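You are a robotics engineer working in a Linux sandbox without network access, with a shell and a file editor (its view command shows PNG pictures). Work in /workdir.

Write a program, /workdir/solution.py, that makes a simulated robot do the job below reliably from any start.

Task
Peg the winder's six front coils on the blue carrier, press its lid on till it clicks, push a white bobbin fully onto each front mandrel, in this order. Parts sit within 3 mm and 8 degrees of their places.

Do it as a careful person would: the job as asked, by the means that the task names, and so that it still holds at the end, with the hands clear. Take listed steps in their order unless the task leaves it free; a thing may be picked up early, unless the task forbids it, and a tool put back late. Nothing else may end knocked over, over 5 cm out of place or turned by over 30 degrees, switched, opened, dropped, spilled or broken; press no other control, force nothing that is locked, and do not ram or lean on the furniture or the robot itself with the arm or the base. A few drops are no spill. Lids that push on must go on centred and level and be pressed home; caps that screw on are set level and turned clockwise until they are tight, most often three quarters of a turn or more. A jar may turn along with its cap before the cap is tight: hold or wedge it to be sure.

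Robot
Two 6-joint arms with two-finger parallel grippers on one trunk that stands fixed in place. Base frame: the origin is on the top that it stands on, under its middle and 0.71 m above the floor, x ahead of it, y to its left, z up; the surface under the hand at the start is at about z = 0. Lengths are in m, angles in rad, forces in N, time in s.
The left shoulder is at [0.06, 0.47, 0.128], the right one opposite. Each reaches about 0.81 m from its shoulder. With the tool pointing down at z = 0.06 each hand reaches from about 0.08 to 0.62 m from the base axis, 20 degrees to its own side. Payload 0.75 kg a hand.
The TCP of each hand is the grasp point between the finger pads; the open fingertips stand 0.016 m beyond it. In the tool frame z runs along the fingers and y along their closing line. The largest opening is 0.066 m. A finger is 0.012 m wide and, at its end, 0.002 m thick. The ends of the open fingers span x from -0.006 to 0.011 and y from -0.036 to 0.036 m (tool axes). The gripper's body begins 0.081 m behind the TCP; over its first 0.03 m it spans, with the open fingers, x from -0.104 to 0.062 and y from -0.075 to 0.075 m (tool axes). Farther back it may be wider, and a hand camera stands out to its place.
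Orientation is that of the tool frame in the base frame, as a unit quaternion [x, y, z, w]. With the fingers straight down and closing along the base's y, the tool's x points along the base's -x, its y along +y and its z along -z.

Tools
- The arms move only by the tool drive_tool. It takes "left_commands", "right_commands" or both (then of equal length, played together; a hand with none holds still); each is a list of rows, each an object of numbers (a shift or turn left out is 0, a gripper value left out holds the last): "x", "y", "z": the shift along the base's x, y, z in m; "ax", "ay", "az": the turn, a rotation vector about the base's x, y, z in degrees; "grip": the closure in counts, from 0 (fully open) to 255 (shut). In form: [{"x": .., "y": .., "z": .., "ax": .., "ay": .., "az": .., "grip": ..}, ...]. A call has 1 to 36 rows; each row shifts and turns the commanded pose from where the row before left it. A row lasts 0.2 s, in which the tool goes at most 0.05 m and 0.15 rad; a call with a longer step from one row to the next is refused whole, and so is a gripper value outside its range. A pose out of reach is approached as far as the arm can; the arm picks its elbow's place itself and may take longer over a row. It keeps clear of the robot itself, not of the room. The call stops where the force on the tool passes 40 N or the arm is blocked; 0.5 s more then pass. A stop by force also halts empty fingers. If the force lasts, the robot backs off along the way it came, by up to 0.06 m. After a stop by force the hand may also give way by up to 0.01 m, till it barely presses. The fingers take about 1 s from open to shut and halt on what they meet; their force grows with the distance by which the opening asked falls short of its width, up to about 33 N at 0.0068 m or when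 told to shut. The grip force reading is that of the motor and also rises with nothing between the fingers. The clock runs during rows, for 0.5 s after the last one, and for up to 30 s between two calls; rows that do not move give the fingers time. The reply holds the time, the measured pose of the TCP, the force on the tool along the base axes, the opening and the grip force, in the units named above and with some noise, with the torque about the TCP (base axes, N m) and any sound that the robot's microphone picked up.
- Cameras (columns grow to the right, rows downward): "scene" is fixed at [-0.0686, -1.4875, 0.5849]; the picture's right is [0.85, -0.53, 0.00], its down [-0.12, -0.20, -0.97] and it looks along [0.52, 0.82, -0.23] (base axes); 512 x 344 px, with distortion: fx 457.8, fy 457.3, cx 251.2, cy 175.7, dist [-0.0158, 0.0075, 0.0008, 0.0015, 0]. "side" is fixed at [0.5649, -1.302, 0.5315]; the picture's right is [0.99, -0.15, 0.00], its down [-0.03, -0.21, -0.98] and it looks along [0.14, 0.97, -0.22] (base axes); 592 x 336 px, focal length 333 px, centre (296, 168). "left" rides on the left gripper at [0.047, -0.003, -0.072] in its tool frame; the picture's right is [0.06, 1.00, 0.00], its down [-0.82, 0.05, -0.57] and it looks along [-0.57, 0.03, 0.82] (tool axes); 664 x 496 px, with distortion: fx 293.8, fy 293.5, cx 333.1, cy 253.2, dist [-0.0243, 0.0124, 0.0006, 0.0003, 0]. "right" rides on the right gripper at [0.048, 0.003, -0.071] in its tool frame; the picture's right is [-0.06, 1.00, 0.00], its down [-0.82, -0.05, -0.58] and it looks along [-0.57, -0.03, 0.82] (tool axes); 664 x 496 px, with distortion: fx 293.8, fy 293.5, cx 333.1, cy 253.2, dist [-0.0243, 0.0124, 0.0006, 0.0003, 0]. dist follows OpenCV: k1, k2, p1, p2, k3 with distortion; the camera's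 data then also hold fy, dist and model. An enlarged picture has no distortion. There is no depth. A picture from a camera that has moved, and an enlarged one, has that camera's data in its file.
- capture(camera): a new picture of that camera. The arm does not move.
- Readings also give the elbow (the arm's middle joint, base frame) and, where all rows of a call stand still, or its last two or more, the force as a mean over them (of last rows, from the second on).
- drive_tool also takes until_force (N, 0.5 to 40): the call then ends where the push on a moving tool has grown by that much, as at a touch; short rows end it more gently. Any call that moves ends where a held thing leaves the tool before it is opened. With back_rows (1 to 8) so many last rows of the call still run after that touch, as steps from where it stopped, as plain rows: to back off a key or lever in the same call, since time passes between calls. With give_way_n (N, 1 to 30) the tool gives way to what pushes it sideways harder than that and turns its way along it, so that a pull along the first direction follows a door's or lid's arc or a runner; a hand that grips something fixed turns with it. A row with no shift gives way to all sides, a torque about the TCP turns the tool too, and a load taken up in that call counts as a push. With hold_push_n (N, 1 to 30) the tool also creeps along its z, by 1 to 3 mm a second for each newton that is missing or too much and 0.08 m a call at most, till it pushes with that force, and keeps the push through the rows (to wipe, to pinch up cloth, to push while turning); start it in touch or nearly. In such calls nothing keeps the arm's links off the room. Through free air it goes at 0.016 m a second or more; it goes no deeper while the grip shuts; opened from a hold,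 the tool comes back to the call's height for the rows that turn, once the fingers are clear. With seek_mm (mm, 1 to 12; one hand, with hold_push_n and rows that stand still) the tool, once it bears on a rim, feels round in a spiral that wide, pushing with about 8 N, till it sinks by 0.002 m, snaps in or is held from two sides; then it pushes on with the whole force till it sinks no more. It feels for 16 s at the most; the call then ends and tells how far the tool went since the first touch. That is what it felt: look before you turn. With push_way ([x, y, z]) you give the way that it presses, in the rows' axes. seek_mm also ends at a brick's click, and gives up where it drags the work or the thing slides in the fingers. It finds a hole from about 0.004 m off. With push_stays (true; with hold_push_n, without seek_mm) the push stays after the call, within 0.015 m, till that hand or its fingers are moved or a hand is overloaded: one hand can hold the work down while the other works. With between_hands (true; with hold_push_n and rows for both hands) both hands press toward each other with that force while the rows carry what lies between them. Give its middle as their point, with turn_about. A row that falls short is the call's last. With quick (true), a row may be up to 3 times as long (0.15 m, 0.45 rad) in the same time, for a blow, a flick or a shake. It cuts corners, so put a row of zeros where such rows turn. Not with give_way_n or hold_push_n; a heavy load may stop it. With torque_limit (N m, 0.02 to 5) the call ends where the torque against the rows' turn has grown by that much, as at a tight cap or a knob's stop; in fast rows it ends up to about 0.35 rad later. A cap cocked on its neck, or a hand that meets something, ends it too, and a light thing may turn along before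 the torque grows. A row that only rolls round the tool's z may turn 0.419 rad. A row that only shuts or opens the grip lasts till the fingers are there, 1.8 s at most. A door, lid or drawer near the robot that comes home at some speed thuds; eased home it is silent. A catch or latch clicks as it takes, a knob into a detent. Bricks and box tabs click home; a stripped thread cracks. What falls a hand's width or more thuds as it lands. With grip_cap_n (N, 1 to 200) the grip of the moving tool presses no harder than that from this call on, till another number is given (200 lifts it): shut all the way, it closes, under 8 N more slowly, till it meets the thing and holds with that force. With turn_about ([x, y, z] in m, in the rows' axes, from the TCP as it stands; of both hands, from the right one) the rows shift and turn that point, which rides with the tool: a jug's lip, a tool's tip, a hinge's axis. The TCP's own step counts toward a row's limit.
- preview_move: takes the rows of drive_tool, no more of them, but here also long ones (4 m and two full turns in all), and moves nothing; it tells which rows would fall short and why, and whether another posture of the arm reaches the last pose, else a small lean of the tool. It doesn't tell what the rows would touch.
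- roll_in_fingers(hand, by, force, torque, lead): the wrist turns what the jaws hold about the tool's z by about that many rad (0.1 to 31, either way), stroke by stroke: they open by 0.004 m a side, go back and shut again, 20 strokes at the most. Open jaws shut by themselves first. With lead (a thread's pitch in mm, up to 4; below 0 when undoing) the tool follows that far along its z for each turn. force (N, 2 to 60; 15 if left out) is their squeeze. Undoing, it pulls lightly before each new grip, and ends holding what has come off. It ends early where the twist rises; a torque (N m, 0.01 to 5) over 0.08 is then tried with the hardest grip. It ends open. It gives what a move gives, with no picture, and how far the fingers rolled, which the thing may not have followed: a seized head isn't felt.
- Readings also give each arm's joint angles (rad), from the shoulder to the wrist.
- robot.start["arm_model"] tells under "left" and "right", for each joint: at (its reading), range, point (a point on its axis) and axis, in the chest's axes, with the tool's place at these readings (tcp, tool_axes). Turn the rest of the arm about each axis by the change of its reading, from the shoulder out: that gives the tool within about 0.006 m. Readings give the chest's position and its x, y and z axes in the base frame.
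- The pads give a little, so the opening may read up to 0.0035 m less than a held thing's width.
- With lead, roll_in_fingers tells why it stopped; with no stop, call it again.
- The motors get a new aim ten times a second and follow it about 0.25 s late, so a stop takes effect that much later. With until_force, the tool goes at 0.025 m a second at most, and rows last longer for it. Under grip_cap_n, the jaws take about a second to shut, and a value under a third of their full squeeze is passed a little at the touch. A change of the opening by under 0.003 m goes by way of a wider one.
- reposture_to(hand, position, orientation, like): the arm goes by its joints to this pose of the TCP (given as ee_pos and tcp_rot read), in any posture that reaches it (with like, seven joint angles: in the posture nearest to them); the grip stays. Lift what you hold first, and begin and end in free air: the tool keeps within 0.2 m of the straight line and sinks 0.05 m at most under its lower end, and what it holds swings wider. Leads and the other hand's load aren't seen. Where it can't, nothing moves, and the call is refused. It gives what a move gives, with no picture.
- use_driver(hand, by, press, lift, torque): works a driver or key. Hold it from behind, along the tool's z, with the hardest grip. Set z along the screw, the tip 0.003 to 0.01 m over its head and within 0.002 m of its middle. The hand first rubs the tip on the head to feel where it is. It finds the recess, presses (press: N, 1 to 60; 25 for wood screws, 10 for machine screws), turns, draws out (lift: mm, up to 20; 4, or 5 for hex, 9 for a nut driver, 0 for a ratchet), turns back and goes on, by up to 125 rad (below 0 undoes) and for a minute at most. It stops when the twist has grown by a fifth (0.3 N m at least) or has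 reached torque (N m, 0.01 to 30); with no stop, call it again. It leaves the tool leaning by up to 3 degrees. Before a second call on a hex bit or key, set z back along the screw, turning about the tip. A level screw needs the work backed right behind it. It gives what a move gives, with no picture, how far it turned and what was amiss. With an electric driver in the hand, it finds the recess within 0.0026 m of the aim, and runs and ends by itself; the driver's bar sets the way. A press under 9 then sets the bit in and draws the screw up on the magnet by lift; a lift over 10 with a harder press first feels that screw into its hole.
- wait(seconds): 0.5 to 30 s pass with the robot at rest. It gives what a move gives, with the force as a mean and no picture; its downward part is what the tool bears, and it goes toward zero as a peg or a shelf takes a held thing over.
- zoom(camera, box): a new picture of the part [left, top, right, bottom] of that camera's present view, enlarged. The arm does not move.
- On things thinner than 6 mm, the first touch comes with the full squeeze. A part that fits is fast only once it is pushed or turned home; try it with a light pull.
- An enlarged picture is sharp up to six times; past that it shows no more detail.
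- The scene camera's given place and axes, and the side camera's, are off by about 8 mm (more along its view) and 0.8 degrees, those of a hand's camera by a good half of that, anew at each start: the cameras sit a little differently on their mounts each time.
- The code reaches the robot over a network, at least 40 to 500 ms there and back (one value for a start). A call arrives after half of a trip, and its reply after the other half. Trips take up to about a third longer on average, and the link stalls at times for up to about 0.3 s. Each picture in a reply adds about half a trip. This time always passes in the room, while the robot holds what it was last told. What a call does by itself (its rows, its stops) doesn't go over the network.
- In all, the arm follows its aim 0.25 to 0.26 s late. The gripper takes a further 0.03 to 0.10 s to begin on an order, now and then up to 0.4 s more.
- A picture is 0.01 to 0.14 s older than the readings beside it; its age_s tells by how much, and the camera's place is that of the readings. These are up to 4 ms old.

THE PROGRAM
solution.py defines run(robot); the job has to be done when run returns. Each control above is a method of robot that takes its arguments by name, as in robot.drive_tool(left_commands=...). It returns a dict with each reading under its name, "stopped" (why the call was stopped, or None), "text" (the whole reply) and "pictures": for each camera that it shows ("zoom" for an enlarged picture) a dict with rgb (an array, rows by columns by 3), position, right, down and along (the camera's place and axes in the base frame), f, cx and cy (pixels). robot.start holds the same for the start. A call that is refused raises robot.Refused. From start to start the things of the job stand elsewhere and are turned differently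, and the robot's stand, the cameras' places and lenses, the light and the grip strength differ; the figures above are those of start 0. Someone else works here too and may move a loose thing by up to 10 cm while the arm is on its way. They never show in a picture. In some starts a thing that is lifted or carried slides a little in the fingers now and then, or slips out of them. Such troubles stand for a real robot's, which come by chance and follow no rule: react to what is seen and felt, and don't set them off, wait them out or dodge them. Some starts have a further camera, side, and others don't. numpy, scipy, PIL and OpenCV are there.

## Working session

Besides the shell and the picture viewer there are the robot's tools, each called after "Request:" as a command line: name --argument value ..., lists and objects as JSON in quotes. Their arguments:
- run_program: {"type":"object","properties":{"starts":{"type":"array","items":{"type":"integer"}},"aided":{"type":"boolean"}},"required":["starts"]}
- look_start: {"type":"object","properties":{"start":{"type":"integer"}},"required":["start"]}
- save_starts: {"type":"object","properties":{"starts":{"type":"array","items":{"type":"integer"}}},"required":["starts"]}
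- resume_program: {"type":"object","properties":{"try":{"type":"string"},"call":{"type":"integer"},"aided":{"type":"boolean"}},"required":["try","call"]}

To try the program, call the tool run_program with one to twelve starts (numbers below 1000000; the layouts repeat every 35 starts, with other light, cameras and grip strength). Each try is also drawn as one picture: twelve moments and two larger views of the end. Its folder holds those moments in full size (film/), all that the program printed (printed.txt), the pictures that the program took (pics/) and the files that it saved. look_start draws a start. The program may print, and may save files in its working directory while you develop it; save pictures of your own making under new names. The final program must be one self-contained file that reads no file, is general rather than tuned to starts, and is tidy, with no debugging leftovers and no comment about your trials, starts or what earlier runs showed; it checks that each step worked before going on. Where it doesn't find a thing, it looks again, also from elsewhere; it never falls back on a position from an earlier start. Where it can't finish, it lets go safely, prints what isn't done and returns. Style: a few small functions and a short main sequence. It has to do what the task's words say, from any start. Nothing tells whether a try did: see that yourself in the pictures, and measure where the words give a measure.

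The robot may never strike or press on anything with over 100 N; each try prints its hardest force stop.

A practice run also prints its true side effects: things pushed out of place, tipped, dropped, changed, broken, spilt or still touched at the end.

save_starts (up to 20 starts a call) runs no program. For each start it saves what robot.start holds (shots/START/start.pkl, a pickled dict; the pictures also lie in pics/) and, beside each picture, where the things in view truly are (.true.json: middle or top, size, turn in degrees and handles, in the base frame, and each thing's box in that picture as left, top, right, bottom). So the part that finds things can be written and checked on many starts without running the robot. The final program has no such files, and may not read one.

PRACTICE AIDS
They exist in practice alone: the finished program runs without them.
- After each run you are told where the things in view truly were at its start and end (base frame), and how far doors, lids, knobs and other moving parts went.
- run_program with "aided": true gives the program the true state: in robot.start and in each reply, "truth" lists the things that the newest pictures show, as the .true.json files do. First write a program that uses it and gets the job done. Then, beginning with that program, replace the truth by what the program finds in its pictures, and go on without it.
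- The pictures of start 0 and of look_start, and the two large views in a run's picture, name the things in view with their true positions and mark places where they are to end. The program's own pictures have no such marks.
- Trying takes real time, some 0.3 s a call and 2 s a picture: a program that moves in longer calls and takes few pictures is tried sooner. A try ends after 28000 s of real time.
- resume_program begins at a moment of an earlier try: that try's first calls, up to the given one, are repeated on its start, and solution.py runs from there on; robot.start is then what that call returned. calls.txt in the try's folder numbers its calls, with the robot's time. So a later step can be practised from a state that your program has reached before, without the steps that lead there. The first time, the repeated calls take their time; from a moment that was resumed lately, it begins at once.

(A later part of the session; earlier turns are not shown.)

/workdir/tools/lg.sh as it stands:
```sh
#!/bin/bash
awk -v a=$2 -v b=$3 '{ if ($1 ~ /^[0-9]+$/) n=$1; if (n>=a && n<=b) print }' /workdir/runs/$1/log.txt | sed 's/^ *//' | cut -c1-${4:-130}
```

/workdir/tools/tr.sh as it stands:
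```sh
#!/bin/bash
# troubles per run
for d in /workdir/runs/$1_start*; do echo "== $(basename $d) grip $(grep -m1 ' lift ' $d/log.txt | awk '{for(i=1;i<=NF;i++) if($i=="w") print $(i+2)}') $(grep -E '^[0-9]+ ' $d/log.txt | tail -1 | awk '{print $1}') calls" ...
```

```bash
cd /workdir && wc -l src/*.py && tools/lg.sh 037_start43 345 380 200
```

```text
  225 src/geo.py
  252 src/hand.py
  483 src/job.py
   90 src/models.py
 1050 total
345 hover l t 482.9 [163.1  23.6 255.3] F [-1.4  4.8 -2.7] w 35.3 0.0  
sightings [(226, -292), (278, 209), (420, -64)]
look v076 coil sh 0.44 [-21.9   9.1   5.9   0.8  -1.7 106.1] at [ 235.1 -313.9   19.1]
look v077 coil sh 0.33 [-3.3 -1.3  1.2  1.9  4.1 80.2] at [418.7 -67.3  23.8]
look v078 coil sh 0.42 [  4.4   9.    9.3  -0.4   1.8 120.1] at [287.  213.4  15.7]
350 hover l t 486.3 [268.1  24.1 255.5] F [-2.6  6.4 -3.3] w 35.3 0.0  
sightings [(226, -214), (270, 207), (399, -101), (394, 119)]
look v079 coil sh 0.12 [ -0.6   7.6  10.   -0.3  -0.5 111.2] at [ 226.6 -206.4   15. ]
look v080 coil sh 0.00 [-12.4 -14.5   8.2  -0.    0.  110. ] at [ 411.4 -115.5   16.8]
look v081 coil sh 0.18 [ 4.2  0.8 18.7 -1.9  0.8 -3.3] at [270.8 212.2   6.3]
look v082 coil sh 0.36 [ -4.7  -2.6 -19.6   0.   -1.1   0.2] at [391.4 115.3  44.6]
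356 hover l t 490.4 [149.4  23.8 257.1] F [ 2.8 -7.   2.4] w 35.3 0.0  
sightings [(9, -51), (54, -122), (404, 96), (408, -64), (447, -61)]
look v083 coil sh 0.90 [-7.6 -5.4 10.   0.1 -0.6 89.8] at [  48.6 -129.6   15. ]
tray 0.342
359 hover l t 493.0 [149.  -28.1 162.6] F [-3.   7.  -0.8] w 35.3 0.1  
sightings [(-17, -56), (56, -122), (234, -166), (322, -258), (350, 207)]
look v084 coil sh 0.80 [-7.4 -7.8 13.2  0.1  0.1 89.8] at [  48.2 -129.4   11.8]
tray 0.338
> pick_up l bobbin call 361
lean 0
> grab l bobbin call 362
363 grab l t 496.1 [  63.  -111.4   90.2] F [ 0.1  3.5 -1.1] w 35.3 0.0  ['left hand out of reach, approached as far as the arm can: row 6 (row 6: the arm is stretched; short by 0.029 m and 0.105 rad)
364 grab l t 497.1 [  63.8 -114.4   82. ] F [-0.3  1.5  0.4] w 35.3 0.1  ['left hand out of reach, approached as far as the arm can: row 1 (row 1: the arm is stretched; short by 0.01 m and 0.017 rad)'
look v085 coil sh 0.90 [ 4.3 -2.9 -3.6  2.1  1.3  1.1] at [  43.9 -132.6   15.6]
366 approach l t 499.9 [  52.1 -130.    23.1] F [ 0.3 -0.5 -0.2] w 35.2 0.0  
367 approach l t 502.0 [  42.4 -128.5   34.5] F [ 1.1  3.4 -1.8] w 35.0 0.0  
368 approach l t 504.0 [  45.2 -130.4   35.6] F [-1.  -4.4 -0.7] w 35.0 0.1  
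369 approach l t 505.9 [  46.7 -131.9   42.5] F [ 0.3 -4.7 -0.1] w 35.0 0.0  
370 approach l t 507.7 [  48.1 -131.    37.8] F [-0.9 -2.3 -0.2] w 35.0 0.2  
371 approach l t 509.6 [  47.  -128.    28.8] F [ 0.2 -6.3 -0.3] w 35.0 0.1  
approach 6 calls, miss [ 0.2  2.1  6.8 -0.5 -0.2  0.2]
372 grab l t 511.1 [  47.1 -128.3   19.7] F [ 0.8 -9.5  0.4] w 35.0 0.1  
373 grab l t 512.1 [  46.8 -127.3   18.2] F [-0.9 -9.7 -0.3] w 18.4 20.7  
!! TROUBLE at 373 in grab : the fingers missed the bobbin | 
374  l t 513.1 [  46.8 -127.2   18.4] F [ 0.8 -6.3 -2.2] w 34.8 0.1  
375  l t 515.0 [  46.6 -126.9   56.2] F [-0.5  4.6  0.5] w 34.8 0.0  
> fit_bobbin l call 375
376 rest l t 520.3 [237.1 361.4 342.7] F [ 0.5 -0.3 -1.4] w 34.8 0.1  
> stand_bobbin r call 376
> take_bobbin r call 376
> take r bobbin call 376
> find r bobbin call 376
377 hover r t 523.4 [144.7 -78.1 166.7] F [-0.5 -4.6 -1.8] w 34.8 0.2  
sightings [(231, -278), (241, -355), (449, -378), (449, -226), (449, -182), (449, -103)]
look v086 coil sh 0.00 [ 0.  0. -0. -0. -0.  0.] at [ 232. -278.   25.]
look v087 coil sh 0.00 [ 0. -0.  0.  0. -0.  0.] at [ 242. -356.   25.]
look v088 coil sh 0.35 [-5.6 -4.2  0.7  0.1 -0.2 90.3] at [ 455.6 -108.2   24.3]
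look v089 coil sh 0.32 [-16.1  13.1  -7.9  -1.4  -0.9  85.1] at [ 466.1 -168.9   32.9]
look v090 coil sh 0.00 [ 0.  0. -0.  0. -0. -0.] at [ 450. -226.   25.]
look v091 coil sh 0.00 [ 0.  0.  0. -0. -0. -0.] at [ 450. -378.   25.]
```

```bash
cd /workdir && cat src/job.py
```

```text
from hand import *


# ---------------------------------------------------------------- the bench

PITCH, ROW_HEIGHT = 0.1, 0.227
TRAY_AHEAD, TRAY_LOW, TRAY_TOP = 0.0885, 0.072, 0.087
WORK_SPOT, LID_SPOT, SWAP_SPOT = np.array([(0.2, 0.005), (0.1, -0.2), (0.14, -0.075)])
LOW, HIGH = 0.15, 0.24
SPINS = (-6, -3, 0, 3, 6)


def place(T):
    return T[:2, 3]


def apart(a, b):
    return np.linalg.norm(np.subtract(a, b))


def moved(T, way):
    return pose(way) @ T


def tipped(about_y, about_x=0):
    return pose(rot=turn(np.array([about_x, about_y, 0]) * DEG))


def rest(hand):
    """Take the hand back to its own side, out of the other one's way."""
    hand.lean = np.eye(3)
    if hand.side * hand.pose[1, 3] < 0.33 or hand.pose[2, 3] < 0.26:
        y = hand.side * max(hand.side * hand.pose[1, 3], 0.05)
        hand.travel(pose([0.22, y, 0.22], tool(30)), pose([0.24, 0.37 * hand.side, 0.3], tool(30)))


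def hover(hand, spot, height=LOW):
    """Point the hand at a spot on the table from above, between the trunk and the winder and within the arm's reach."""
    y = hand.side * max(hand.side * spot[1], 0.65 * (height - 0.2))
    x = np.clip(spot[0], 0.1 if 0.15 < abs(y) < 0.25 else 0.14, hand.front - 0.16)
    hand.lean = np.eye(3)
    hand.travel(pose([x, y, height], tool(np.arctan2(spot[0] - x, height) / DEG)))
    hand.guess_lean()


def face(hand, station, back=0.06, up=0.0, grip=None):
    """Bring the hand level in front of a station."""
    target = shifted(station, x=-up, z=-back)
    ways = [] if hand.pose[0, 2] > 0.9 else [pose([station[0, 3] - 0.13, target[1, 3], 0.22], tool(45))]
    hand.travel(*ways, target, grip=grip)


# ---------------------------------------------------------------- finding things

def find_stations(hand, count):
    """The poses of so many front coils, from the hand's own end of the row inward."""
    for y, up in product((0.1, 0.05, 0.15) if hand.side > 0 else (-0.37, -0.32, -0.27), (0, -0.035, 0.035)):
        guess = pose([0.415, y, ROW_HEIGHT + up], AHEAD)
        face(hand, guess, back=0.105, up=0.01, grip=0.045)
        with suppress(Trouble):
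            if hand.find_fingers() < 0.8:
                continue
            coil = hand.look(COIL, guess, 0.06, SPINS, least=0.7)
            break
    else:
        raise Trouble("the winder's coils were not found")
    for _ in range(6):
        coil = hand.home_in(COIL, hand.level(coil, AHEAD), lambda T: shifted(T, x=-0.022, z=-0.075), SPINS)
        try:
            coil = hand.look(COIL, shifted(coil, y=hand.side * PITCH), 0.015, (-3, 0, 3), least=0.6)
        except Trouble:
            break
    hand.front = coil[0, 3]
    row = [shifted(coil, y=-hand.side * PITCH * k) for k in range(count)]
    return [SimpleNamespace(pose=T, hand=hand, lean=hand.lean, pulled=False, filled=False) for T in row[::hand.side]]


def top_view(hand, view, height):
    """The picture's colours on a level grid at that height, and the grid's x and y."""
    grid = np.stack(np.meshgrid(np.arange(-0.06, 0.46, 0.002), np.arange(-0.58, 0.22, 0.002), [height], indexing="ij"), -1)
    pixels = view.pixels(apply(inv(hand.camera), grid[:, :, 0])).astype(np.float32)
    return np.moveaxis(cv2.remap(view.rgb, pixels, None, cv2.INTER_LINEAR), 2, 0).astype(float), grid[:, :, 0, :2]


def tray_edge(hand, view):
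    """How far ahead the winder's tray begins to overhang the table."""
    colours, grid = top_view(hand, view, TRAY_TOP)
    tray = grid[green(*colours), 0]
    return np.percentile(tray, 1) if len(tray) > 100 else hand.front - TRAY_AHEAD


def sightings(hand, view, kind):
    """Rough poses of the patches on the table that have the kind's colour and size. Pegged coils don't count."""
    colours, grid = top_view(hand, view, kind.height)
    mask = cv2.morphologyEx(kind.colour(*colours).astype(np.uint8), cv2.MORPH_CLOSE, np.ones((4, 4)))
    if kind.shape is PART:
        mask[cv2.blur(blue(*colours) * 1.0, (27, 27)) > 0.04] = 0
    count, labels = cv2.connectedComponents(mask)
    found = []
    for label in range(1, count):
        middle, size, angle = cv2.minAreaRect(grid[labels == label].astype(np.float32) / MM)
        ratio = np.sort(size) * MM / kind.outline
        if ((ratio > 0.55) & (ratio < 1.5)).all():
            yaw = (angle + 90 * (size[0] > size[1]) + 90) % 180 - 90
            found.append(pose(np.r_[np.array(middle) * MM, kind.height], tool(0, yaw)))
    return found


def handy(hand, thing):
    """The same thing, turned by half a turn if that suits the hand's wrist better."""
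    return thing if thing[:3, 1] @ tool(0, -20 * hand.side)[:, 1] > 0 else spun(thing, np.pi)


def is_dark(hand, view, part):
    """Whether a part's flange is darker than what lies round it."""
    spots = apply(inv(hand.camera) @ part, np.array([rect(8.5, 4, 0), rect(20, 20, 0)]) * MM)
    tones = cv2.remap(view.tone, view.pixels(spots).astype(np.float32), None, cv2.INTER_LINEAR)
    return np.median(tones[0]) < np.median(tones[1])


def pick_out(hand, kind, near):
    """The pose of the thing of that kind, in the present view, that is nearest to a spot; or None."""
    view, spins = hand.view(), range(0, 180, 10) if kind.shape is PART else SPINS
    for guess in sorted(sightings(hand, view, kind), key=lambda T: apart(place(T), near))[:6]:
        with suppress(Trouble):
            thing = hand.look(kind, guess, 0.015, spins)
            if kind is not COIL or is_dark(hand, view, thing):
                thing = hand.level(thing)
                hand.tray = tray_edge(hand, view)
                return thing


def find(hand, kind, near, bias=(0, 0)):
    """Look for a thing, first near a spot and then round about. Of several, take the one toward the bias."""
    lookouts = [(near, LOW)] + [((x, near[1] + y), HIGH) for y in (0, 0.12, -0.12) for x in (0.16, 0.3, 0.04)]
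    for spot, height in lookouts:
        hover(hand, spot, height)
        thing = pick_out(hand, kind, np.add(near, bias))
        if thing is not None and (height > LOW or apart(place(thing), spot) > 0.07):
            hover(hand, place(thing) + (spot - place(thing)) / 4)
            thing = pick_out(hand, kind, place(thing))
        if thing is not None:
            return thing
    raise Trouble(f"the {kind.name} was not found")


# ---------------------------------------------------------------- taking and leaving things

def lean_for(hand, kind, spot):
    """The least tilt about its closing line at which the hand reaches a spot without touching the tray.

    Tilted toward the tray, the hand grips a bobbin higher, so that the gripper's body stays above the tray."""
    back = np.arange(0, 0.1, 0.002)
    edges = np.vstack([np.c_[i * (0.0048 + 0.35 * back), j * (kind.width / 2 + 0.0073 + 0.39 * back), -back]
                       for i in (1, -1) for j in (1, -1)])
    lean = lambda tilt: shifted(tipped(-tilt), z=-0.006 * (tilt < 0 and kind is BOBBIN))
    target = lambda tilt: shifted(spot, z=kind.depth) @ lean(tilt)

    def room(tilt):
        x, _, z = apply(target(tilt), edges).T
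        return (hand.tray - x[(z > TRAY_LOW - 0.02) & (z < TRAY_TOP + 0.005)].max(initial=0)) / MM

    for tilt in sorted((-25, -20, -15, *range(-10, 61, 10)), key=lambda tilt: abs(tilt) + 5 * max(8 - room(tilt), 0)):
        if room(tilt) > 0 and hand.reaches(shifted(target(tilt), x=0.006, z=0.004)):
            return lean(tilt)
    raise Trouble(f"the {kind.name} lies out of reach")


def grab(hand, kind, thing, hold=np.eye(4), lean=np.eye(4)):
    """Close the fingers on a thing that has just been seen, at the given place of it. Returns the thing's pose."""
    before = lambda T, back: shifted(shifted(T @ hold, z=kind.depth) @ lean, z=-kind.depth - back)
    hand.travel(before(thing, 0.05), grip=kind.width + 0.009)
    thing = hand.home_in(kind, thing, lambda T: before(T, 0.03))
    target = before(thing, -kind.depth)
    axis = target[:3, 2]
    hand.approach(before(thing, 0.005), axis, within=MM)
    hand.push(axis * ((target - hand.pose)[:3, 3] @ axis), stride=0.003, until_force=15)
    if np.linalg.norm(gap(hand.pose, target)[:3]) > 0.005:
        raise Trouble(f"the fingers did not get round the {kind.name}")
    if kind is COIL:
        thing = hand.look(kind, thing, 0.005)
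    hand.grip(0)
    if abs(hand.width - (kind.width - 0.002)) > 0.004:
        raise Trouble(f"the fingers missed the {kind.name}")
    hand.holds, hand.load = kind, inv(hand.pose) @ thing
    return thing


def let_go(hand):
    """Open the fingers and draw them back."""
    hand.grip(hand.holds.width + 0.009)
    hand.holds = None
    hand.push(-hand.pose[:3, 2] * 0.035, stride=0.007)


def lift(hand):
    """Raise the held thing from the table, drawing it out from under the tray."""
    hand.travel(moved(hand.pose, EZ * 0.018), stride=0.006)
    out = moved(hand.pose, EX * min(hand.tray - (0.08 if hand.holds is LID else 0.005) - hand.pose[0, 3], 0))
    hand.travel(out, shifted(out, z=-0.06))


def put_down(hand, spot):
    """Stand the held thing on the table."""
    there = pose(np.r_[spot, hand.holds.height + 0.02], DOWN) @ inv(hand.load)
    hand.travel(moved(there, EZ * 0.06), there)
    hand.push(-EZ * 0.005)
    hand.push(-EZ * 0.045, until_force=5)
    let_go(hand)


def regard_load(hand):
    """See how the thing sits in the fingers; it may have tipped between them."""
    view, fits = hand.view(hand.held[:3, 3], hand.holds.span + 0.012), []
    for tilts in (0, 0), (0, 8), (0, -8), (12, 0), (-12, 0), (24, 0), (-24, 0):
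        fits.append(hand.locate(view, hand.holds.shape, hand.pose @ tipped(*tilts) @ hand.load, 0.008, (-4, 0, 4)))
        if fits[-1][1] > 0.8:
            break
    seen, share = max(fits, key=lambda fit: fit[1])
    if share < 0.6:
        raise Trouble(f"the {hand.holds.name} sits badly in the fingers")
    hand.load = inv(hand.pose) @ seen


def pick_up(hand, kind, thing):
    thing = handy(hand, thing)
    grab(hand, kind, thing, lean=lean_for(hand, kind, thing))
    lift(hand)


def take(hand, kind, near, bias=(0, 0)):
    """Find a thing on the table and pick it up, unless the hand has it already."""
    if not hand.holds:
        pick_up(hand, kind, find(hand, kind, near, bias))
    regard_load(hand)


def attempt(step, hand, *args):
    """Do a step with that hand. After a mishap, draw the hand back and begin the step anew."""
    for tries_left in range(5, -1, -1):
        try:
            rest(hand.other)
            return step(hand, *args)
        except Trouble:
            if hand.holds:
                hand.grip(0)
            if not hand.holds or hand.width < hand.holds.width - 0.009:
                hand.holds = None
                hand.grip(max(min(hand.width + 0.009, 0.053), 0.035))
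            hand.push(-hand.pose[:3, 2] * 0.04, stride=0.007)
            if not tries_left:
                raise


# ---------------------------------------------------------------- the carrier and its lid

def seats(carrier):
    return [shifted(carrier, x * MM, y * MM) for x, y in PEGS]


def park_lid(hand, bench):
    """Clear the lid from the middle of the table."""
    take(hand, LID, bench.lid)
    put_down(hand, LID_SPOT)
    bench.lid = LID_SPOT


def find_carrier(hand, bench):
    carrier = find(hand, CARRIERS[bench.pegged], bench.carrier)
    bench.carrier = place(carrier)
    return carrier


def draw_carrier(hand, bench):
    """Slide the carrier, by a peg or a pegged coil, to where both hands reach it, and set it straight."""
    carrier, kind = find_carrier(hand, bench), CARRIERS[bench.pegged]
    number = np.argmin([apart(place(T), (0.18, 0.02 * hand.side)) for T in seats(carrier)])
    hold = seats(carrier)[number]
    if number < bench.pegged:
        kind = kind._replace(width=COIL.width)
    else:
        hold = max((spun(shifted(hold, z=0.004), k * np.pi / 2) for k in range(4)), key=lambda T: T[1, 1])
    carrier = grab(hand, kind, carrier, inv(carrier) @ hold, lean_for(hand, kind, hold))
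    try:
        hand.travel(pose(np.r_[WORK_SPOT, carrier[2, 3] + 0.002], DOWN) @ inv(hand.load), stride=0.008)
    finally:
        bench.carrier = place(hand.held)
        let_go(hand)


def reach_carrier(hand, bench, spot_of):
    """The carrier's pose. A free hand draws it back first if the spot of it is too near to anything else."""
    carrier = find_carrier(hand, bench)
    x, y = spot_of(carrier)
    if not (0.14 < x < hand.tray - 0.04 and -0.13 + 0.06 * hand.side < y < 0.068):
        attempt(draw_carrier, hand.other if hand.holds else hand, bench)
        rest(hand.other)
        carrier = find_carrier(hand, bench)
    return carrier


def find_lid(hand, bench, carrier):
    """The lid's pose, on the table or, should it have fallen there, on the carrier."""
    try:
        return find(hand, LID, bench.lid)
    except Trouble:
        hover(hand, place(carrier))
        return hand.look(LID, shifted(carrier, z=-0.018), 0.06, range(-42, 43, 6), least=0.8)


def close_lid(hand, bench):
    """Press the lid on till it clicks, and slide the closed carrier out of the way."""
    if hand.holds:
        park_lid(hand, bench)
    carrier = handy(hand, reach_carrier(hand, bench, place))
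    over = lambda height: shifted(carrier, z=-0.022 - height) @ inv(hand.load)
    pick_up(hand, LID, find_lid(hand, bench, carrier))
    regard_load(hand)
    hand.travel(moved(hand.pose, EZ * 0.03), over(0.08))
    for height, radius in (0.06, 0.02), (0.015, 0.005):
        hand.travel(over(height))
        regard_load(hand)
        carrier = hand.level(hand.look(CARRIERS[6], carrier, radius, SPINS))
    hand.approach(over(0.008), -EZ)
    hand.heard = ""
    hand.push(-EZ * 0.006)
    hand.slide(-EZ, 0.02, force=-EZ * 8, most=26)
    if "snap" not in hand.heard:
        raise Trouble("the lid did not click")
    hand.push(EY * (0.055 - carrier[1, 3]), stride=0.008)
    let_go(hand)


# ---------------------------------------------------------------- coils and bobbins

def part_on(hand, station):
    """The pose of the coil or bobbin on a station's mandrel, or None."""
    hand.lean = station.lean
    face(hand, station.pose, grip=0.045)
    with suppress(Trouble):
        return hand.look(COIL, shifted(station.pose, z=-0.004), 0.02, SPINS, least=0.68)


def pull_coil(hand, station, coil):
    """Draw a coil off its mandrel, bearing down so that the turret stays put."""
    coil = grab(hand, COIL, coil)
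    if not station.pulled:
        station.pose, station.lean, station.pulled = coil, hand.lean, True
    if hand.slide(-EX, 0.024, force=np.array([-13, 0, -4]), most=28) < 0.024:
        let_go(hand)
        raise Trouble("a coil did not come off")
    face(hand, station.pose)


def peg_coil(hand, bench):
    """Put the held coil on the next peg. The hand looks from a little beyond it, where the coil doesn't hide it."""
    seat = lambda carrier: seats(carrier)[bench.pegged]
    over = lambda height, beyond=0.0: shifted(seat(carrier), x=-beyond, z=-height) @ inv(hand.load)
    carrier = reach_carrier(hand, bench, lambda T: place(seat(T)))
    hand.travel(over(0.06, 0.012), over(0.034, 0.012))
    regard_load(hand)
    carrier = hand.level(hand.look(CARRIERS[bench.pegged], carrier, 0.01, (-3, 0, 3)))
    hand.enter(seat(carrier), 0.015, 0.021)
    if gap(seat(carrier), hand.held)[2] < -0.003:
        raise Trouble("a coil did not go onto its peg")
    let_go(hand)
    hand.look(COIL, seat(carrier), 0.004)
    bench.pegged += 1


def move_coil(hand, bench, station):
    if not hand.holds:
        spot = place(hand.pose)
        coil = part_on(hand, station)
        if coil is None and station.pulled:
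            take(hand, COIL, spot)
        else:
            pull_coil(hand, station, station.pose if coil is None else coil)
    peg_coil(hand, bench)


def take_bobbin(hand, bench, farther=False):
    """Take the bobbin that waits at the swap spot, or else one of the nearer or farther ones from their plate."""
    if bench.waiting:
        take(hand, BOBBIN, SWAP_SPOT)
    else:
        take(hand, BOBBIN, bench.bobbins, bias=(0.3 if farther else -0.3, 0))
    bench.waiting = False


def stand_bobbin(hand, bench):
    """Stand a bobbin where both hands reach it."""
    take_bobbin(hand, bench, farther=True)
    hand.travel(pose([0.2, hand.pose[1, 3], 0.12], DOWN))
    put_down(hand, SWAP_SPOT)
    bench.waiting = True


def mount_bobbin(hand, station):
    """Push the held bobbin onto a station's mandrel."""
    before = lambda back, up: shifted(station.pose, x=-up, z=-back) @ inv(hand.load)
    hand.lean = station.lean
    face(hand, station.pose, back=0.065, up=0.02)
    regard_load(hand)
    hand.travel(before(0.032, 0.021))
    seen, eye = shifted(hand.look(MANDREL, station.pose, 0.008), z=0.01)[:3, 3], hand.camera[:3, 3]
    middle = shifted(station.pose, z=0.01)[:3, 3]
    station.pose = moved(station.pose, (eye + (seen - eye) * (middle - eye)[0] / (seen - eye)[0] - middle) / 3)
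    hand.enter(moved(station.pose, EZ * MM), 0.017, 0.004)
    hand.slide(EX, 0.005 - gap(station.pose, hand.held)[2], force=EX * 12, most=24)
    if gap(station.pose, hand.held)[2] < -0.009:
        raise Trouble("a bobbin did not go onto its mandrel")
    let_go(hand)


def press_bobbin(hand, bobbin):
    """Push a bobbin the rest of its way with the fingertips."""
    hand.grip(0.012)
    hand.approach(shifted(bobbin, z=-0.005), EX, within=1.5 * MM)
    hand.push(EX * 0.005)
    hand.slide(EX, 0.02, force=EX * 12, most=24)
    hand.push(-EX * 0.03, stride=0.007)


def fit_bobbin(hand, bench, station):
    if not station.filled:
        if hand.side > 0 and not hand.holds:
            attempt(stand_bobbin, hand.other, bench)
            rest(hand.other)
        take_bobbin(hand, bench)
        if hand.load[2, 2] < np.cos(6 * DEG):
            stand_bobbin(hand, bench)
            take_bobbin(hand, bench)
        mount_bobbin(hand, station)
    for allowed in 0.0006, 0.001, 0.0015, 0.002:
        bobbin = part_on(hand, station)
        station.filled = bobbin is not None
        if not station.filled:
            raise Trouble("a bobbin did not stay on its mandrel")
        if gap(station.pose, bobbin)[2] > -allowed:
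            return
        press_bobbin(hand, bobbin)
    raise Trouble("a bobbin did not go fully onto its mandrel")


# ---------------------------------------------------------------- the job

def work(left, right, todo):
    """Do the job, and strike each part off the list once it is done."""
    stations = attempt(find_stations, left, 2) + attempt(find_stations, right, 4)
    bench = SimpleNamespace(lid=(0.25, -0.09), carrier=(0.25, 0.08), bobbins=(right.front - 0.17, -0.38),
                            pegged=0, waiting=False)
    attempt(park_lid, right, bench)
    attempt(draw_carrier, left, bench)
    for station in stations:
        attempt(move_coil, station.hand, bench, station)
    todo.pop(0)
    attempt(close_lid, right, bench)
    todo.pop(0)
    for station in stations:
        attempt(fit_bobbin, station.hand, bench, station)
    todo.pop(0)


def clear_hand(hand):
    """Stand on the table whatever the hand still holds, and take the hand away."""
    rest(hand.other)
    if hand.holds:
        put_down(hand, LID_SPOT if hand.holds is LID else SWAP_SPOT)
    rest(hand)


def run(robot):
    left, right = Hand(robot, "left"), Hand(robot, "right")
    left.other, right.other = right, left
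    todo = ["pegging all six coils", "pressing the lid on", "mounting all six bobbins"]
    try:
        work(left, right, todo)
    except (Trouble, robot.Refused) as trouble:
        print(f"Stopped, as {trouble}. Not done: {', '.join(todo)}.")
    for hand in right, left:
        with suppress(Trouble, robot.Refused):
            clear_hand(hand)
```

```bash
cd /workdir && cat src/hand.py
```

```text
from models import *


# ---------------------------------------------------------------- an arm with its gripper and camera

JOINTS = [0, 1, 3, 4, 5, 6]
STIFFNESS = np.array([72, 150, 170, 60, 110, 10])
OFFSET_SPREAD = np.array([0.5, 0.5, 0.5, 1.5, 1.5, 1])
WAIST_TORQUE = 4.3
DOWN, AHEAD = tool(0), tool(90)
TIPS = pose((0.0025, 0, 0.016))
STILL = np.zeros(6)
PECKS = np.array([(0, 0), (0, 0)] + sorted(product((-1, 1, -3, 3), repeat=2), key=np.linalg.norm)) * 1.1 * MM


class Trouble(Exception):
    """A step did not work out."""


def twist(A, B):
    """Shift and turn from A to B, in the base's axes."""
    return np.r_[B[:3, 3] - A[:3, 3], turn_of(B[:3, :3] @ A[:3, :3].T)]


def as_row(step):
    return dict(zip(("x", "y", "z", "ax", "ay", "az"), map(float, np.r_[step[:3], step[3:] / DEG])))


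def camera_pose(picture):
    u, _, v = np.linalg.svd(np.c_[picture["right"], picture["down"], picture["along"]])
    return pose(picture["position"], u @ v)


class Hand:
    """Its pose is that of the point between the fingertips; its load is the pose of the held thing from there."""

    def __init__(self, robot, name):
        self.robot, self.name, self.side = robot, name, 1 if name == "left" else -1
        self.model = robot.start["arm_model"][name]
        self.lean, self.slack, self.heard = np.eye(3), STILL, ""
        self.holds, self.load, self.leans_seen = None, None, np.zeros((0, 7))
        self.note(robot.start)
        self.mount = inv(self.tcp) @ camera_pose(robot.start["pictures"][name])
        self.eye = inv(TIPS) @ self.mount

    def note(self, reply):
        value = lambda key: np.array(reply[f"{self.name}_{key}"], float)
        self.tcp = pose(value("ee_pos"), Rotation.from_quat(value("tcp_rot")).as_matrix())
        self.angles, self.force = value("joint angles")[JOINTS], value("wrist_force")
        self.width, self.stopped = float(value("width")), reply["stopped"]
        self.heard += reply["text"]

    @property
    def pose(self):
        read = self.tcp @ TIPS
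        return pose(read[:3, 3], self.lean @ read[:3, :3])

    @property
    def camera(self):
        return self.pose @ self.eye

    @property
    def held(self):
        return self.pose @ self.load

    def tcp_for(self, target):
        return pose(target[:3, 3], self.lean.T @ target[:3, :3]) @ inv(TIPS)

    def kinematics(self, angles):
        """The TCP's pose at these joint angles, and the Jacobian."""
        T, axes = np.eye(4), []
        for k, angle in zip(JOINTS, angles):
            point, axis = apply(T, self.model["point"][k]), T[:3, :3] @ unit(np.array(self.model["axis"][k]))
            rot = turn(axis * (angle - self.model["at"][k]))
            T = pose(point - rot @ point, rot) @ T
            axes.append((point, axis))
        T = T @ pose(self.model["tcp"])
        return T, np.array([np.r_[np.cross(axis, T[:3, 3] - point), axis] for point, axis in axes]).T

    def reaches(self, target):
        rows = [as_row(twist(self.tcp, self.tcp_for(target)))]
        return "fall short" not in self.robot.preview_move(**{f"{self.name}_commands": rows})["text"]

    def drive(self, steps, grip=None, **options):
        rows = [as_row(step) for step in steps]
        if grip is not None:
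            rows[0]["grip"] = float(np.clip(255 * (1 - grip / 0.066), 0, 255))
        self.note(self.robot.drive_tool(**{f"{self.name}_commands": rows}, **options))
        if self.stopped:
            self.slack = STILL

    def grip(self, width):
        self.drive([STILL], grip=width)

    def move(self, ways, stride, **options):
        """Straight moves, one after the other. Joints that turn back are led through their friction's dead band."""
        steps, angles = [], self.angles
        for way in ways:
            count = int(max(np.linalg.norm(way[:3]) / stride, np.linalg.norm(way[3:]) / 0.11)) + 1
            for _ in range(count):
                J = self.kinematics(angles)[1]
                change, band = in_joints(J, way / count), dead_band(J)
                lead = J @ (band * (np.clip(self.slack + change * count / 3e-3, -1, 1) - self.slack))
                lead /= max(1, np.linalg.norm(lead[:3]) / 0.018, np.linalg.norm(lead[3:]) / 0.038)
                self.slack = self.slack + in_joints(J, lead) / band
                steps.append(way / count + lead)
                angles = angles + change
        for first in range(0, len(steps), 36):
            self.drive(steps[first:first + 36], **options)
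            if self.stopped:
                break

    def travel(self, *targets, stride=0.03, **options):
        stops = [self.tcp] + [self.tcp_for(target) for target in targets]
        self.move([twist(a, b) for a, b in zip(stops, stops[1:])], stride, **options)
        if self.stopped or np.linalg.norm(twist(self.tcp, stops[-1])[:3]) > 0.035:
            raise Trouble(f"the {self.name} hand did not get where it was sent")

    def push(self, way, stride=0.002, **options):
        """Shift the command. Returns how far the hand followed."""
        start = self.tcp[:3, 3]
        self.move([np.r_[way, 0, 0, 0]], stride, **options)
        return (self.tcp[:3, 3] - start) @ unit(way)

    def approach(self, target, axis, within=0.7 * MM, tries=6):
        """Run up to the target along the axis till the reading is on it, so that no joint has to turn back later."""
        J = self.kinematics(self.angles)[1]
        joints = in_joints(J, np.r_[axis * 0.008, 0, 0, 0])
        run = J @ (np.sign(joints) * np.maximum(np.abs(joints), 0.008))
        run[:3] += axis * max(0.008 - run[:3] @ axis, 0)
        for k in range(tries):
            way = twist(self.tcp, self.tcp_for(target)) * (1 if k < 2 else 0.7)
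            self.move([way - run, STILL] + [run / 4] * 4, 0.02)
            miss = twist(self.pose, target)
            beside = np.linalg.norm(np.cross(miss[:3], axis))
            if beside < within and abs(miss[:3] @ axis) < 1.5 * MM and np.linalg.norm(miss[3:]) < 1.2 * DEG:
                break

    def enter(self, seat, tip, depth):
        """Feel the held part onto a pin whose tip it meets that far before its seat; push it on gently by the depth."""
        axis, enough = seat[:3, 2], 0.47 * depth
        for x, y in PECKS:
            self.approach(shifted(seat, x, y, -tip - 0.0035) @ inv(self.load), axis)
            self.push(axis * (0.0035 + depth), until_force=5)
            went = gap(seat, self.held)[2] + tip
            if went > enough:
                return
            enough = min(enough, went + 0.4 * depth)
        raise Trouble(f"a {self.holds.name} did not find its pin")

    def spring(self, force):
        """How far the command must lead the soft arm to press with that force. The weak waist is spared."""
        here, J = self.kinematics(self.angles)
        waist = J[:3, 0] @ force
        force = force + EY * (np.clip(waist, -WAIST_TORQUE, WAIST_TORQUE) - waist) / J[1, 0]
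        return twist(here, self.kinematics(self.angles + J[:3].T @ force / STIFFNESS)[0])

    def slide(self, axis, length, force, most):
        """Force a tight thing along the axis, by that length or till the most force fails. Returns how far it went."""
        start, lead, sent = self.tcp[:3, 3], self.spring(force), 0.002
        done = lambda: (self.tcp[:3, 3] - start) @ axis
        self.push(axis * sent)
        self.drive([lead / 4] * 4 + [STILL])
        limit = most
        while done() < length and sent < length + 0.03 and -self.force @ axis < limit and not self.stopped:
            sent += 0.002
            limit = most + 6 * (self.push(axis * 0.002) > 0.6 * MM)
        went = done()
        if not self.stopped:
            self.drive([(np.r_[axis * (went - sent), 0, 0, 0] - lead) / 4] * 4 + [STILL])
        return went

    def view(self, middle=None, span=0.0):
        """A picture of the hand's camera; with a middle, enlarged to about that span (m) around it."""
        if middle is None:
            picture = self.robot.capture(camera=self.name)["pictures"][self.name]
        else:
            lens, seen = self.robot.start["pictures"][self.name], apply(inv(self.camera), middle)
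            size = np.array(lens["rgb"].shape[1::-1])
            half = size / 2 * np.clip(span * lens["f"] / seen[2] / size[1], 0.17, 0.95)
            spot = np.clip(seen[:2] / seen[2] * lens["f"] + (lens["cx"], lens["cy"]), half, size - half)
            box = [int(v) for v in np.r_[spot - half, spot + half]]
            picture = self.robot.zoom(camera=self.name, box=box)["pictures"]["zoom"]
        self.tcp = camera_pose(picture) @ inv(self.mount)
        view = View(picture)
        view.blockers = [(finger_blocks(self.width), inv(self.eye))]
        return view

    def find_fingers(self):
        """Learn where the camera sits, as seen from the fingertips. Returns the share of their edges that showed."""
        view, shape, guess = self.view(self.pose[:3, 3], 0.065), finger_shape(self.width), inv(self.eye)
        view.blockers = []
        guesses = [pose(guess[:3, 3] * k, guess[:3, :3]) for k in np.arange(0.86, 1.15, 0.015)]
        fits = [view.fit(shape, T, np.r_[[0.01] * 3, [0.004] * 3]) for T in view.search(shape, guesses, 0.015)]
        T, share = max(fits, key=lambda fit: fit[1])
        self.eye = inv(T)
        return share

    def locate(self, view, shape, guess, radius, spins):
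        """The pose of a shape near its guessed pose, and the share of its edges that showed."""
        T = inv(self.camera) @ guess
        steps = int(min(radius / T[2, 3], 0.3) / 0.04)
        guesses = [spun(pose(T[:3, 3] * (1 + 0.04 * k), T[:3, :3]), a * DEG)
                   for k in range(-steps, steps + 1) for a in spins]
        doubt = np.r_[[0.01] * 3, [3 * DEG] * 2, 5 * DEG]
        fits = [view.fit(shape, T, doubt) for T in view.search(shape, guesses, radius, shrink=3)]
        T, share = max(fits, key=lambda fit: fit[1], default=(T, 0))
        return self.camera @ T, share

    def look(self, kind, guess, radius, spins=(0,), least=None):
        """The pose of a thing within the radius of its guessed pose."""
        view = self.view(guess[:3, 3], kind.span + 2 * radius)
        if self.holds not in (None, kind):
            view.blockers.append((self.holds.shape, inv(self.eye) @ self.load))
        found, share = self.locate(view, kind.shape, guess, radius, spins)
        if share < (least or kind.least):
            raise Trouble(f"the {kind.name} was not seen where it was expected")
        return found

    def level(self, seen, axes=None):
        """Correct the hand's lean so that the seen thing stands upright, or gets these axes. Returns its pose."""
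        fix = turn(np.cross(seen[:3, 2], -EZ)) if axes is None else axes @ seen[:3, :3].T
        self.lean, tips = fix @ self.lean, self.pose[:3, 3]
        rows = np.c_[self.kinematics(self.angles)[1][3:], turn_of(self.lean)]
        self.leans_seen = np.vstack([self.leans_seen, rows[:2] if axes is None else rows])
        return pose(tips - fix @ tips, fix) @ seen

    def guess_lean(self):
        """Take the lean for this posture from the joint offsets that best explain all leans seen so far."""
        rows, leans = self.leans_seen[:, :6], self.leans_seen[:, 6]
        offsets = np.linalg.solve(rows.T @ rows + np.diag(OFFSET_SPREAD ** -2), rows.T @ leans)
        self.lean = turn(self.kinematics(self.angles)[1][3:] @ offsets)

    def home_in(self, kind, thing, stance, spins=(-4, 0, 4)):
        """Look at a thing from a stance before it, till it is seen just where it is expected. Returns its pose."""
        for _ in range(4):
            self.travel(stance(thing))
            seen = self.look(kind, thing, 0.02, spins)
            change, thing = gap(thing, seen), self.level(seen, AHEAD if thing[0, 2] > 0.9 else None)
            if np.linalg.norm(change[:3]) < 0.008 and np.linalg.norm(change[3:5]) < 3 * DEG:
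                return thing
        raise Trouble(f"the {kind.name} was not seen clearly")


def in_joints(J, step):
    return np.linalg.solve(J.T @ J + 1e-5 * np.eye(6), J.T @ step)


def dead_band(J):
    """How far each joint trails its command. The shoulder's friction grows with the arm's reach."""
    lever = abs(J[2, 1] - 0.12 * np.cross(J[3:, 1], J[3:, 5])[2])
    return np.array([4.7, 28 * lever + 0.1, 8.5, 3, 2.7, 5.5]) * 1e-3
```

```bash
cd /workdir && cat src/models.py && tools/tr.sh 037 160 60 | sed -n 1,80p
```

```text
from geo import *


# ---------------------------------------------------------------- the things
# Each has its origin amid its top or outer face, z into it and y along its length.

def part_shape(piece=3.1):
    """A coil or bobbin."""
    face = rounded(11.85, 12.85, 8.4, 0)
    shape = Shape(piece).ring(face).solid(face, face + EZ).ring(face + 17.8 * EZ)
    return shape.ring(rect(5.3, 11.75, -0.06)).ring(rect(4.15, 4.15, -0.06)).solid(rect(5, 5, 1), rect(5, 5, 17.8))


def carrier_shape(coils):
    """With coils on so many pegs. Its origin is level with their tops."""
    shape = Shape(5).ring(rect(44.3, 70.3, 25.7)).ring(rect(45, 71, 29.5)).solid(rect(45, 71, 30), rect(44.5, 70.5, 25.7))
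    deck = rect(39.8, 65.6, 25), rect(39.8, 65.6, 22), rect(38.3, 64, 19)
    shape.ring(deck[0]).ring(deck[1]).ring(deck[2]).solid(*deck)
    for x, y in PEGS[:coils]:
        shape.add(part_shape(4.5), (x, y, 0))
    for x, y in PEGS[coils:]:
        neck, tip = rect(3.7, 3.7, 6.5, x, y), rect(2.45, 2.45, 4, x, y)
        shape.block(rect(3.7, 3.7, 19, x, y), neck).ring(tip).solid(neck, tip)
    return shape


def mandrel_shape():
    """A bare mandrel on its holder, in the axes of a part that sits on it."""
    tip, neck, foot = rect(2.65, 2.65, 1), rect(3.93, 3.93, 3.5), rect(3.93, 3.93, 19)
    return Shape(2.5).ring(rect(11.8, 11.8, 19.3)).ring(tip).ring(neck).lines(neck, foot).solid(tip, neck, foot)


def handle_shape():
    """The lid's blue handle."""
    return Shape(2.5).block(rect(6.3, 22, 0), rect(6.3, 22, 15.8))


def finger_shape(width):
    """The edges of both fingers: origin between their tips, in the tool's axes."""
    shape = Shape(3)
    for side in np.array([(1, 1, 1), (1, -1, 1)]):
        half = width / MM / 2 - 0.12
        near, far, outer = np.array([(4.78, half, 0), (-4.78, half, 0), (4.78, half + 2.8, 0)])
        shape.lines(np.array([near, far, outer]) * side,
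                    np.array([far, far + (-8.8, 2.4, -25), outer + (5.35, 9.7, -25)]) * side)
    return shape


def finger_blocks(width):
    """The room that the fingers take up."""
    shape = Shape(3)
    for side in np.array([(1, 1, 1), (1, -1, 1)]):
        half = width / MM / 2
        shape.solid(rect(4.8, 1.4, 0, 0, half + 1.4) * side, rect(22, 11, -50, 0, half + 12) * side)
    return shape


def blue(r, g, b):
    return (b > 1.3 * g + 8) & (b > 1.6 * r)


def white(r, g, b):
    """Patches where a disc of a part's size is lighter than the ring round it."""
    light = cv2.blur(np.minimum(r, b), (2, 2))
    ways = np.array([(np.cos(a), np.sin(a)) for a in np.arange(12) * np.pi / 6])
    ring = lambda radius: [np.roll(light, way, (0, 1)) for way in np.rint(ways * radius).astype(int)]
    score = np.percentile(ring(4.3), 25, axis=0) / (np.percentile(ring(8.5), 70, axis=0) + 10)
    peaks = (score > 1.05) & (score == cv2.dilate(score, np.ones((13, 13))))
    return cv2.dilate(peaks.astype(np.uint8), np.ones((11, 11)))


def black(r, g, b):
    light = r + g + b
    return light < 0.45 * cv2.morphologyEx(light, cv2.MORPH_CLOSE, np.ones((20, 20)))


def green(r, g, b):
    return (g > 1.7 * r + 10) & (g > 0.9 * b)


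# span: of a picture of it; least: the share of its edges that must show in it; width, depth: of the grip on it;
# height, colour, outline: as it stands on the table
Kind = namedtuple("Kind", "name shape span least width depth height colour outline", defaults=[None] * 5)
PEGS = [(x, y) for y in (44, 0, -44) for x in (-21, 21)]
PART = part_shape()
COIL = Kind("coil", PART, 0.035, 0.55, 0.026, 0.015, 0.019, black, (0.026, 0.028))
BOBBIN = Kind("bobbin", PART, 0.035, 0.55, 0.026, 0.0135, 0.025, white, (0.026, 0.028))
CARRIERS = [Kind("carrier", carrier_shape(n), 0.11, 0.53, 0.0074, 0.011, 0.03, blue, (0.08, 0.125)) for n in range(7)]
LID = Kind("lid", handle_shape(), 0.06, 0.72, 0.044, 0.011, 0.047, blue, (0.017, 0.045))
MANDREL = Kind("mandrel", mandrel_shape(), 0.04, 0.55)
== 037_start40 grip 32.8 753 calls
at 382 in lean_for : the bobbin lies out of reach | 
at 511 in lean_for : the bobbin lies out of reach | 
== 037_start41 grip 32.5 656 calls
== 037_start42 grip 32.1 741 calls
at 26 in regard_load : the lid sits badly in the fingers | 
27  r t 47.2 [270.  -72.2 128.9] F [1.8 2.5 0.8] w 0.0 23.3 stopped in row 1 (right hand): the held thing left the tool; the commanded pose is now the 
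at 386 in lean_for : the bobbin lies out of reach | 
at 498 in grab : the left hand did not get where it was sent | 
at 501 in rest : the left hand did not get where it was sent | 
== 037_start43 grip 20.8 1118 calls
at 373 in grab : the fingers missed the bobbin | 
at 731 in find : the bobbin was not found | 
at 807 in find : the bobbin was not found | 
at 883 in find : the bobbin was not found | 
at 961 in find : the bobbin was not found | 
at 1038 in find : the bobbin was not found | 
at 1116 in find : the bobbin was not found | 
Stopped, as the bobbin was not found. Not done: mounting all six bobbins.
== 037_start44 grip 32.1 650 calls
at 24 in grab : the lid was not seen | 
45 put_down r t 51.9 [ 116.8 -291.4   98.1] F [ 0.3 -0.7 -2.6] w 0.0 24.2 stopped in row 10 (right hand): the held thing left the tool; the commanded pose is no
at 45 in put_down : the right hand did not get where it was sent | the held thing left the tool; the comm
== 037_start45 grip 32.8 589 calls
== 037_start46 grip 32.9 585 calls
== 037_start47 grip 20.2 598 calls
== 037_start63 grip 33.0 628 calls
== 037_start64 grip 32.0 947 calls
at 260 in pull_coil : a coil did not come off | 
at 742 in fit_bobbin : a bobbin did not go fully onto its mandrel | 
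at 782 in fit_bobbin : a bobbin did not go fully onto its mandrel | 
at 823 in fit_bobbin : a bobbin did not go fully onto its mandrel | 
at 862 in fit_bobbin : a bobbin did not go fully onto its mandrel | 
at 903 in fit_bobbin : a bobbin did not go fully onto its mandrel | 
at 944 in fit_bobbin : a bobbin did not go fully onto its mandrel | 
Stopped, as a bobbin did not go fully onto its mandrel. Not done: mounting all six bobbins.
```

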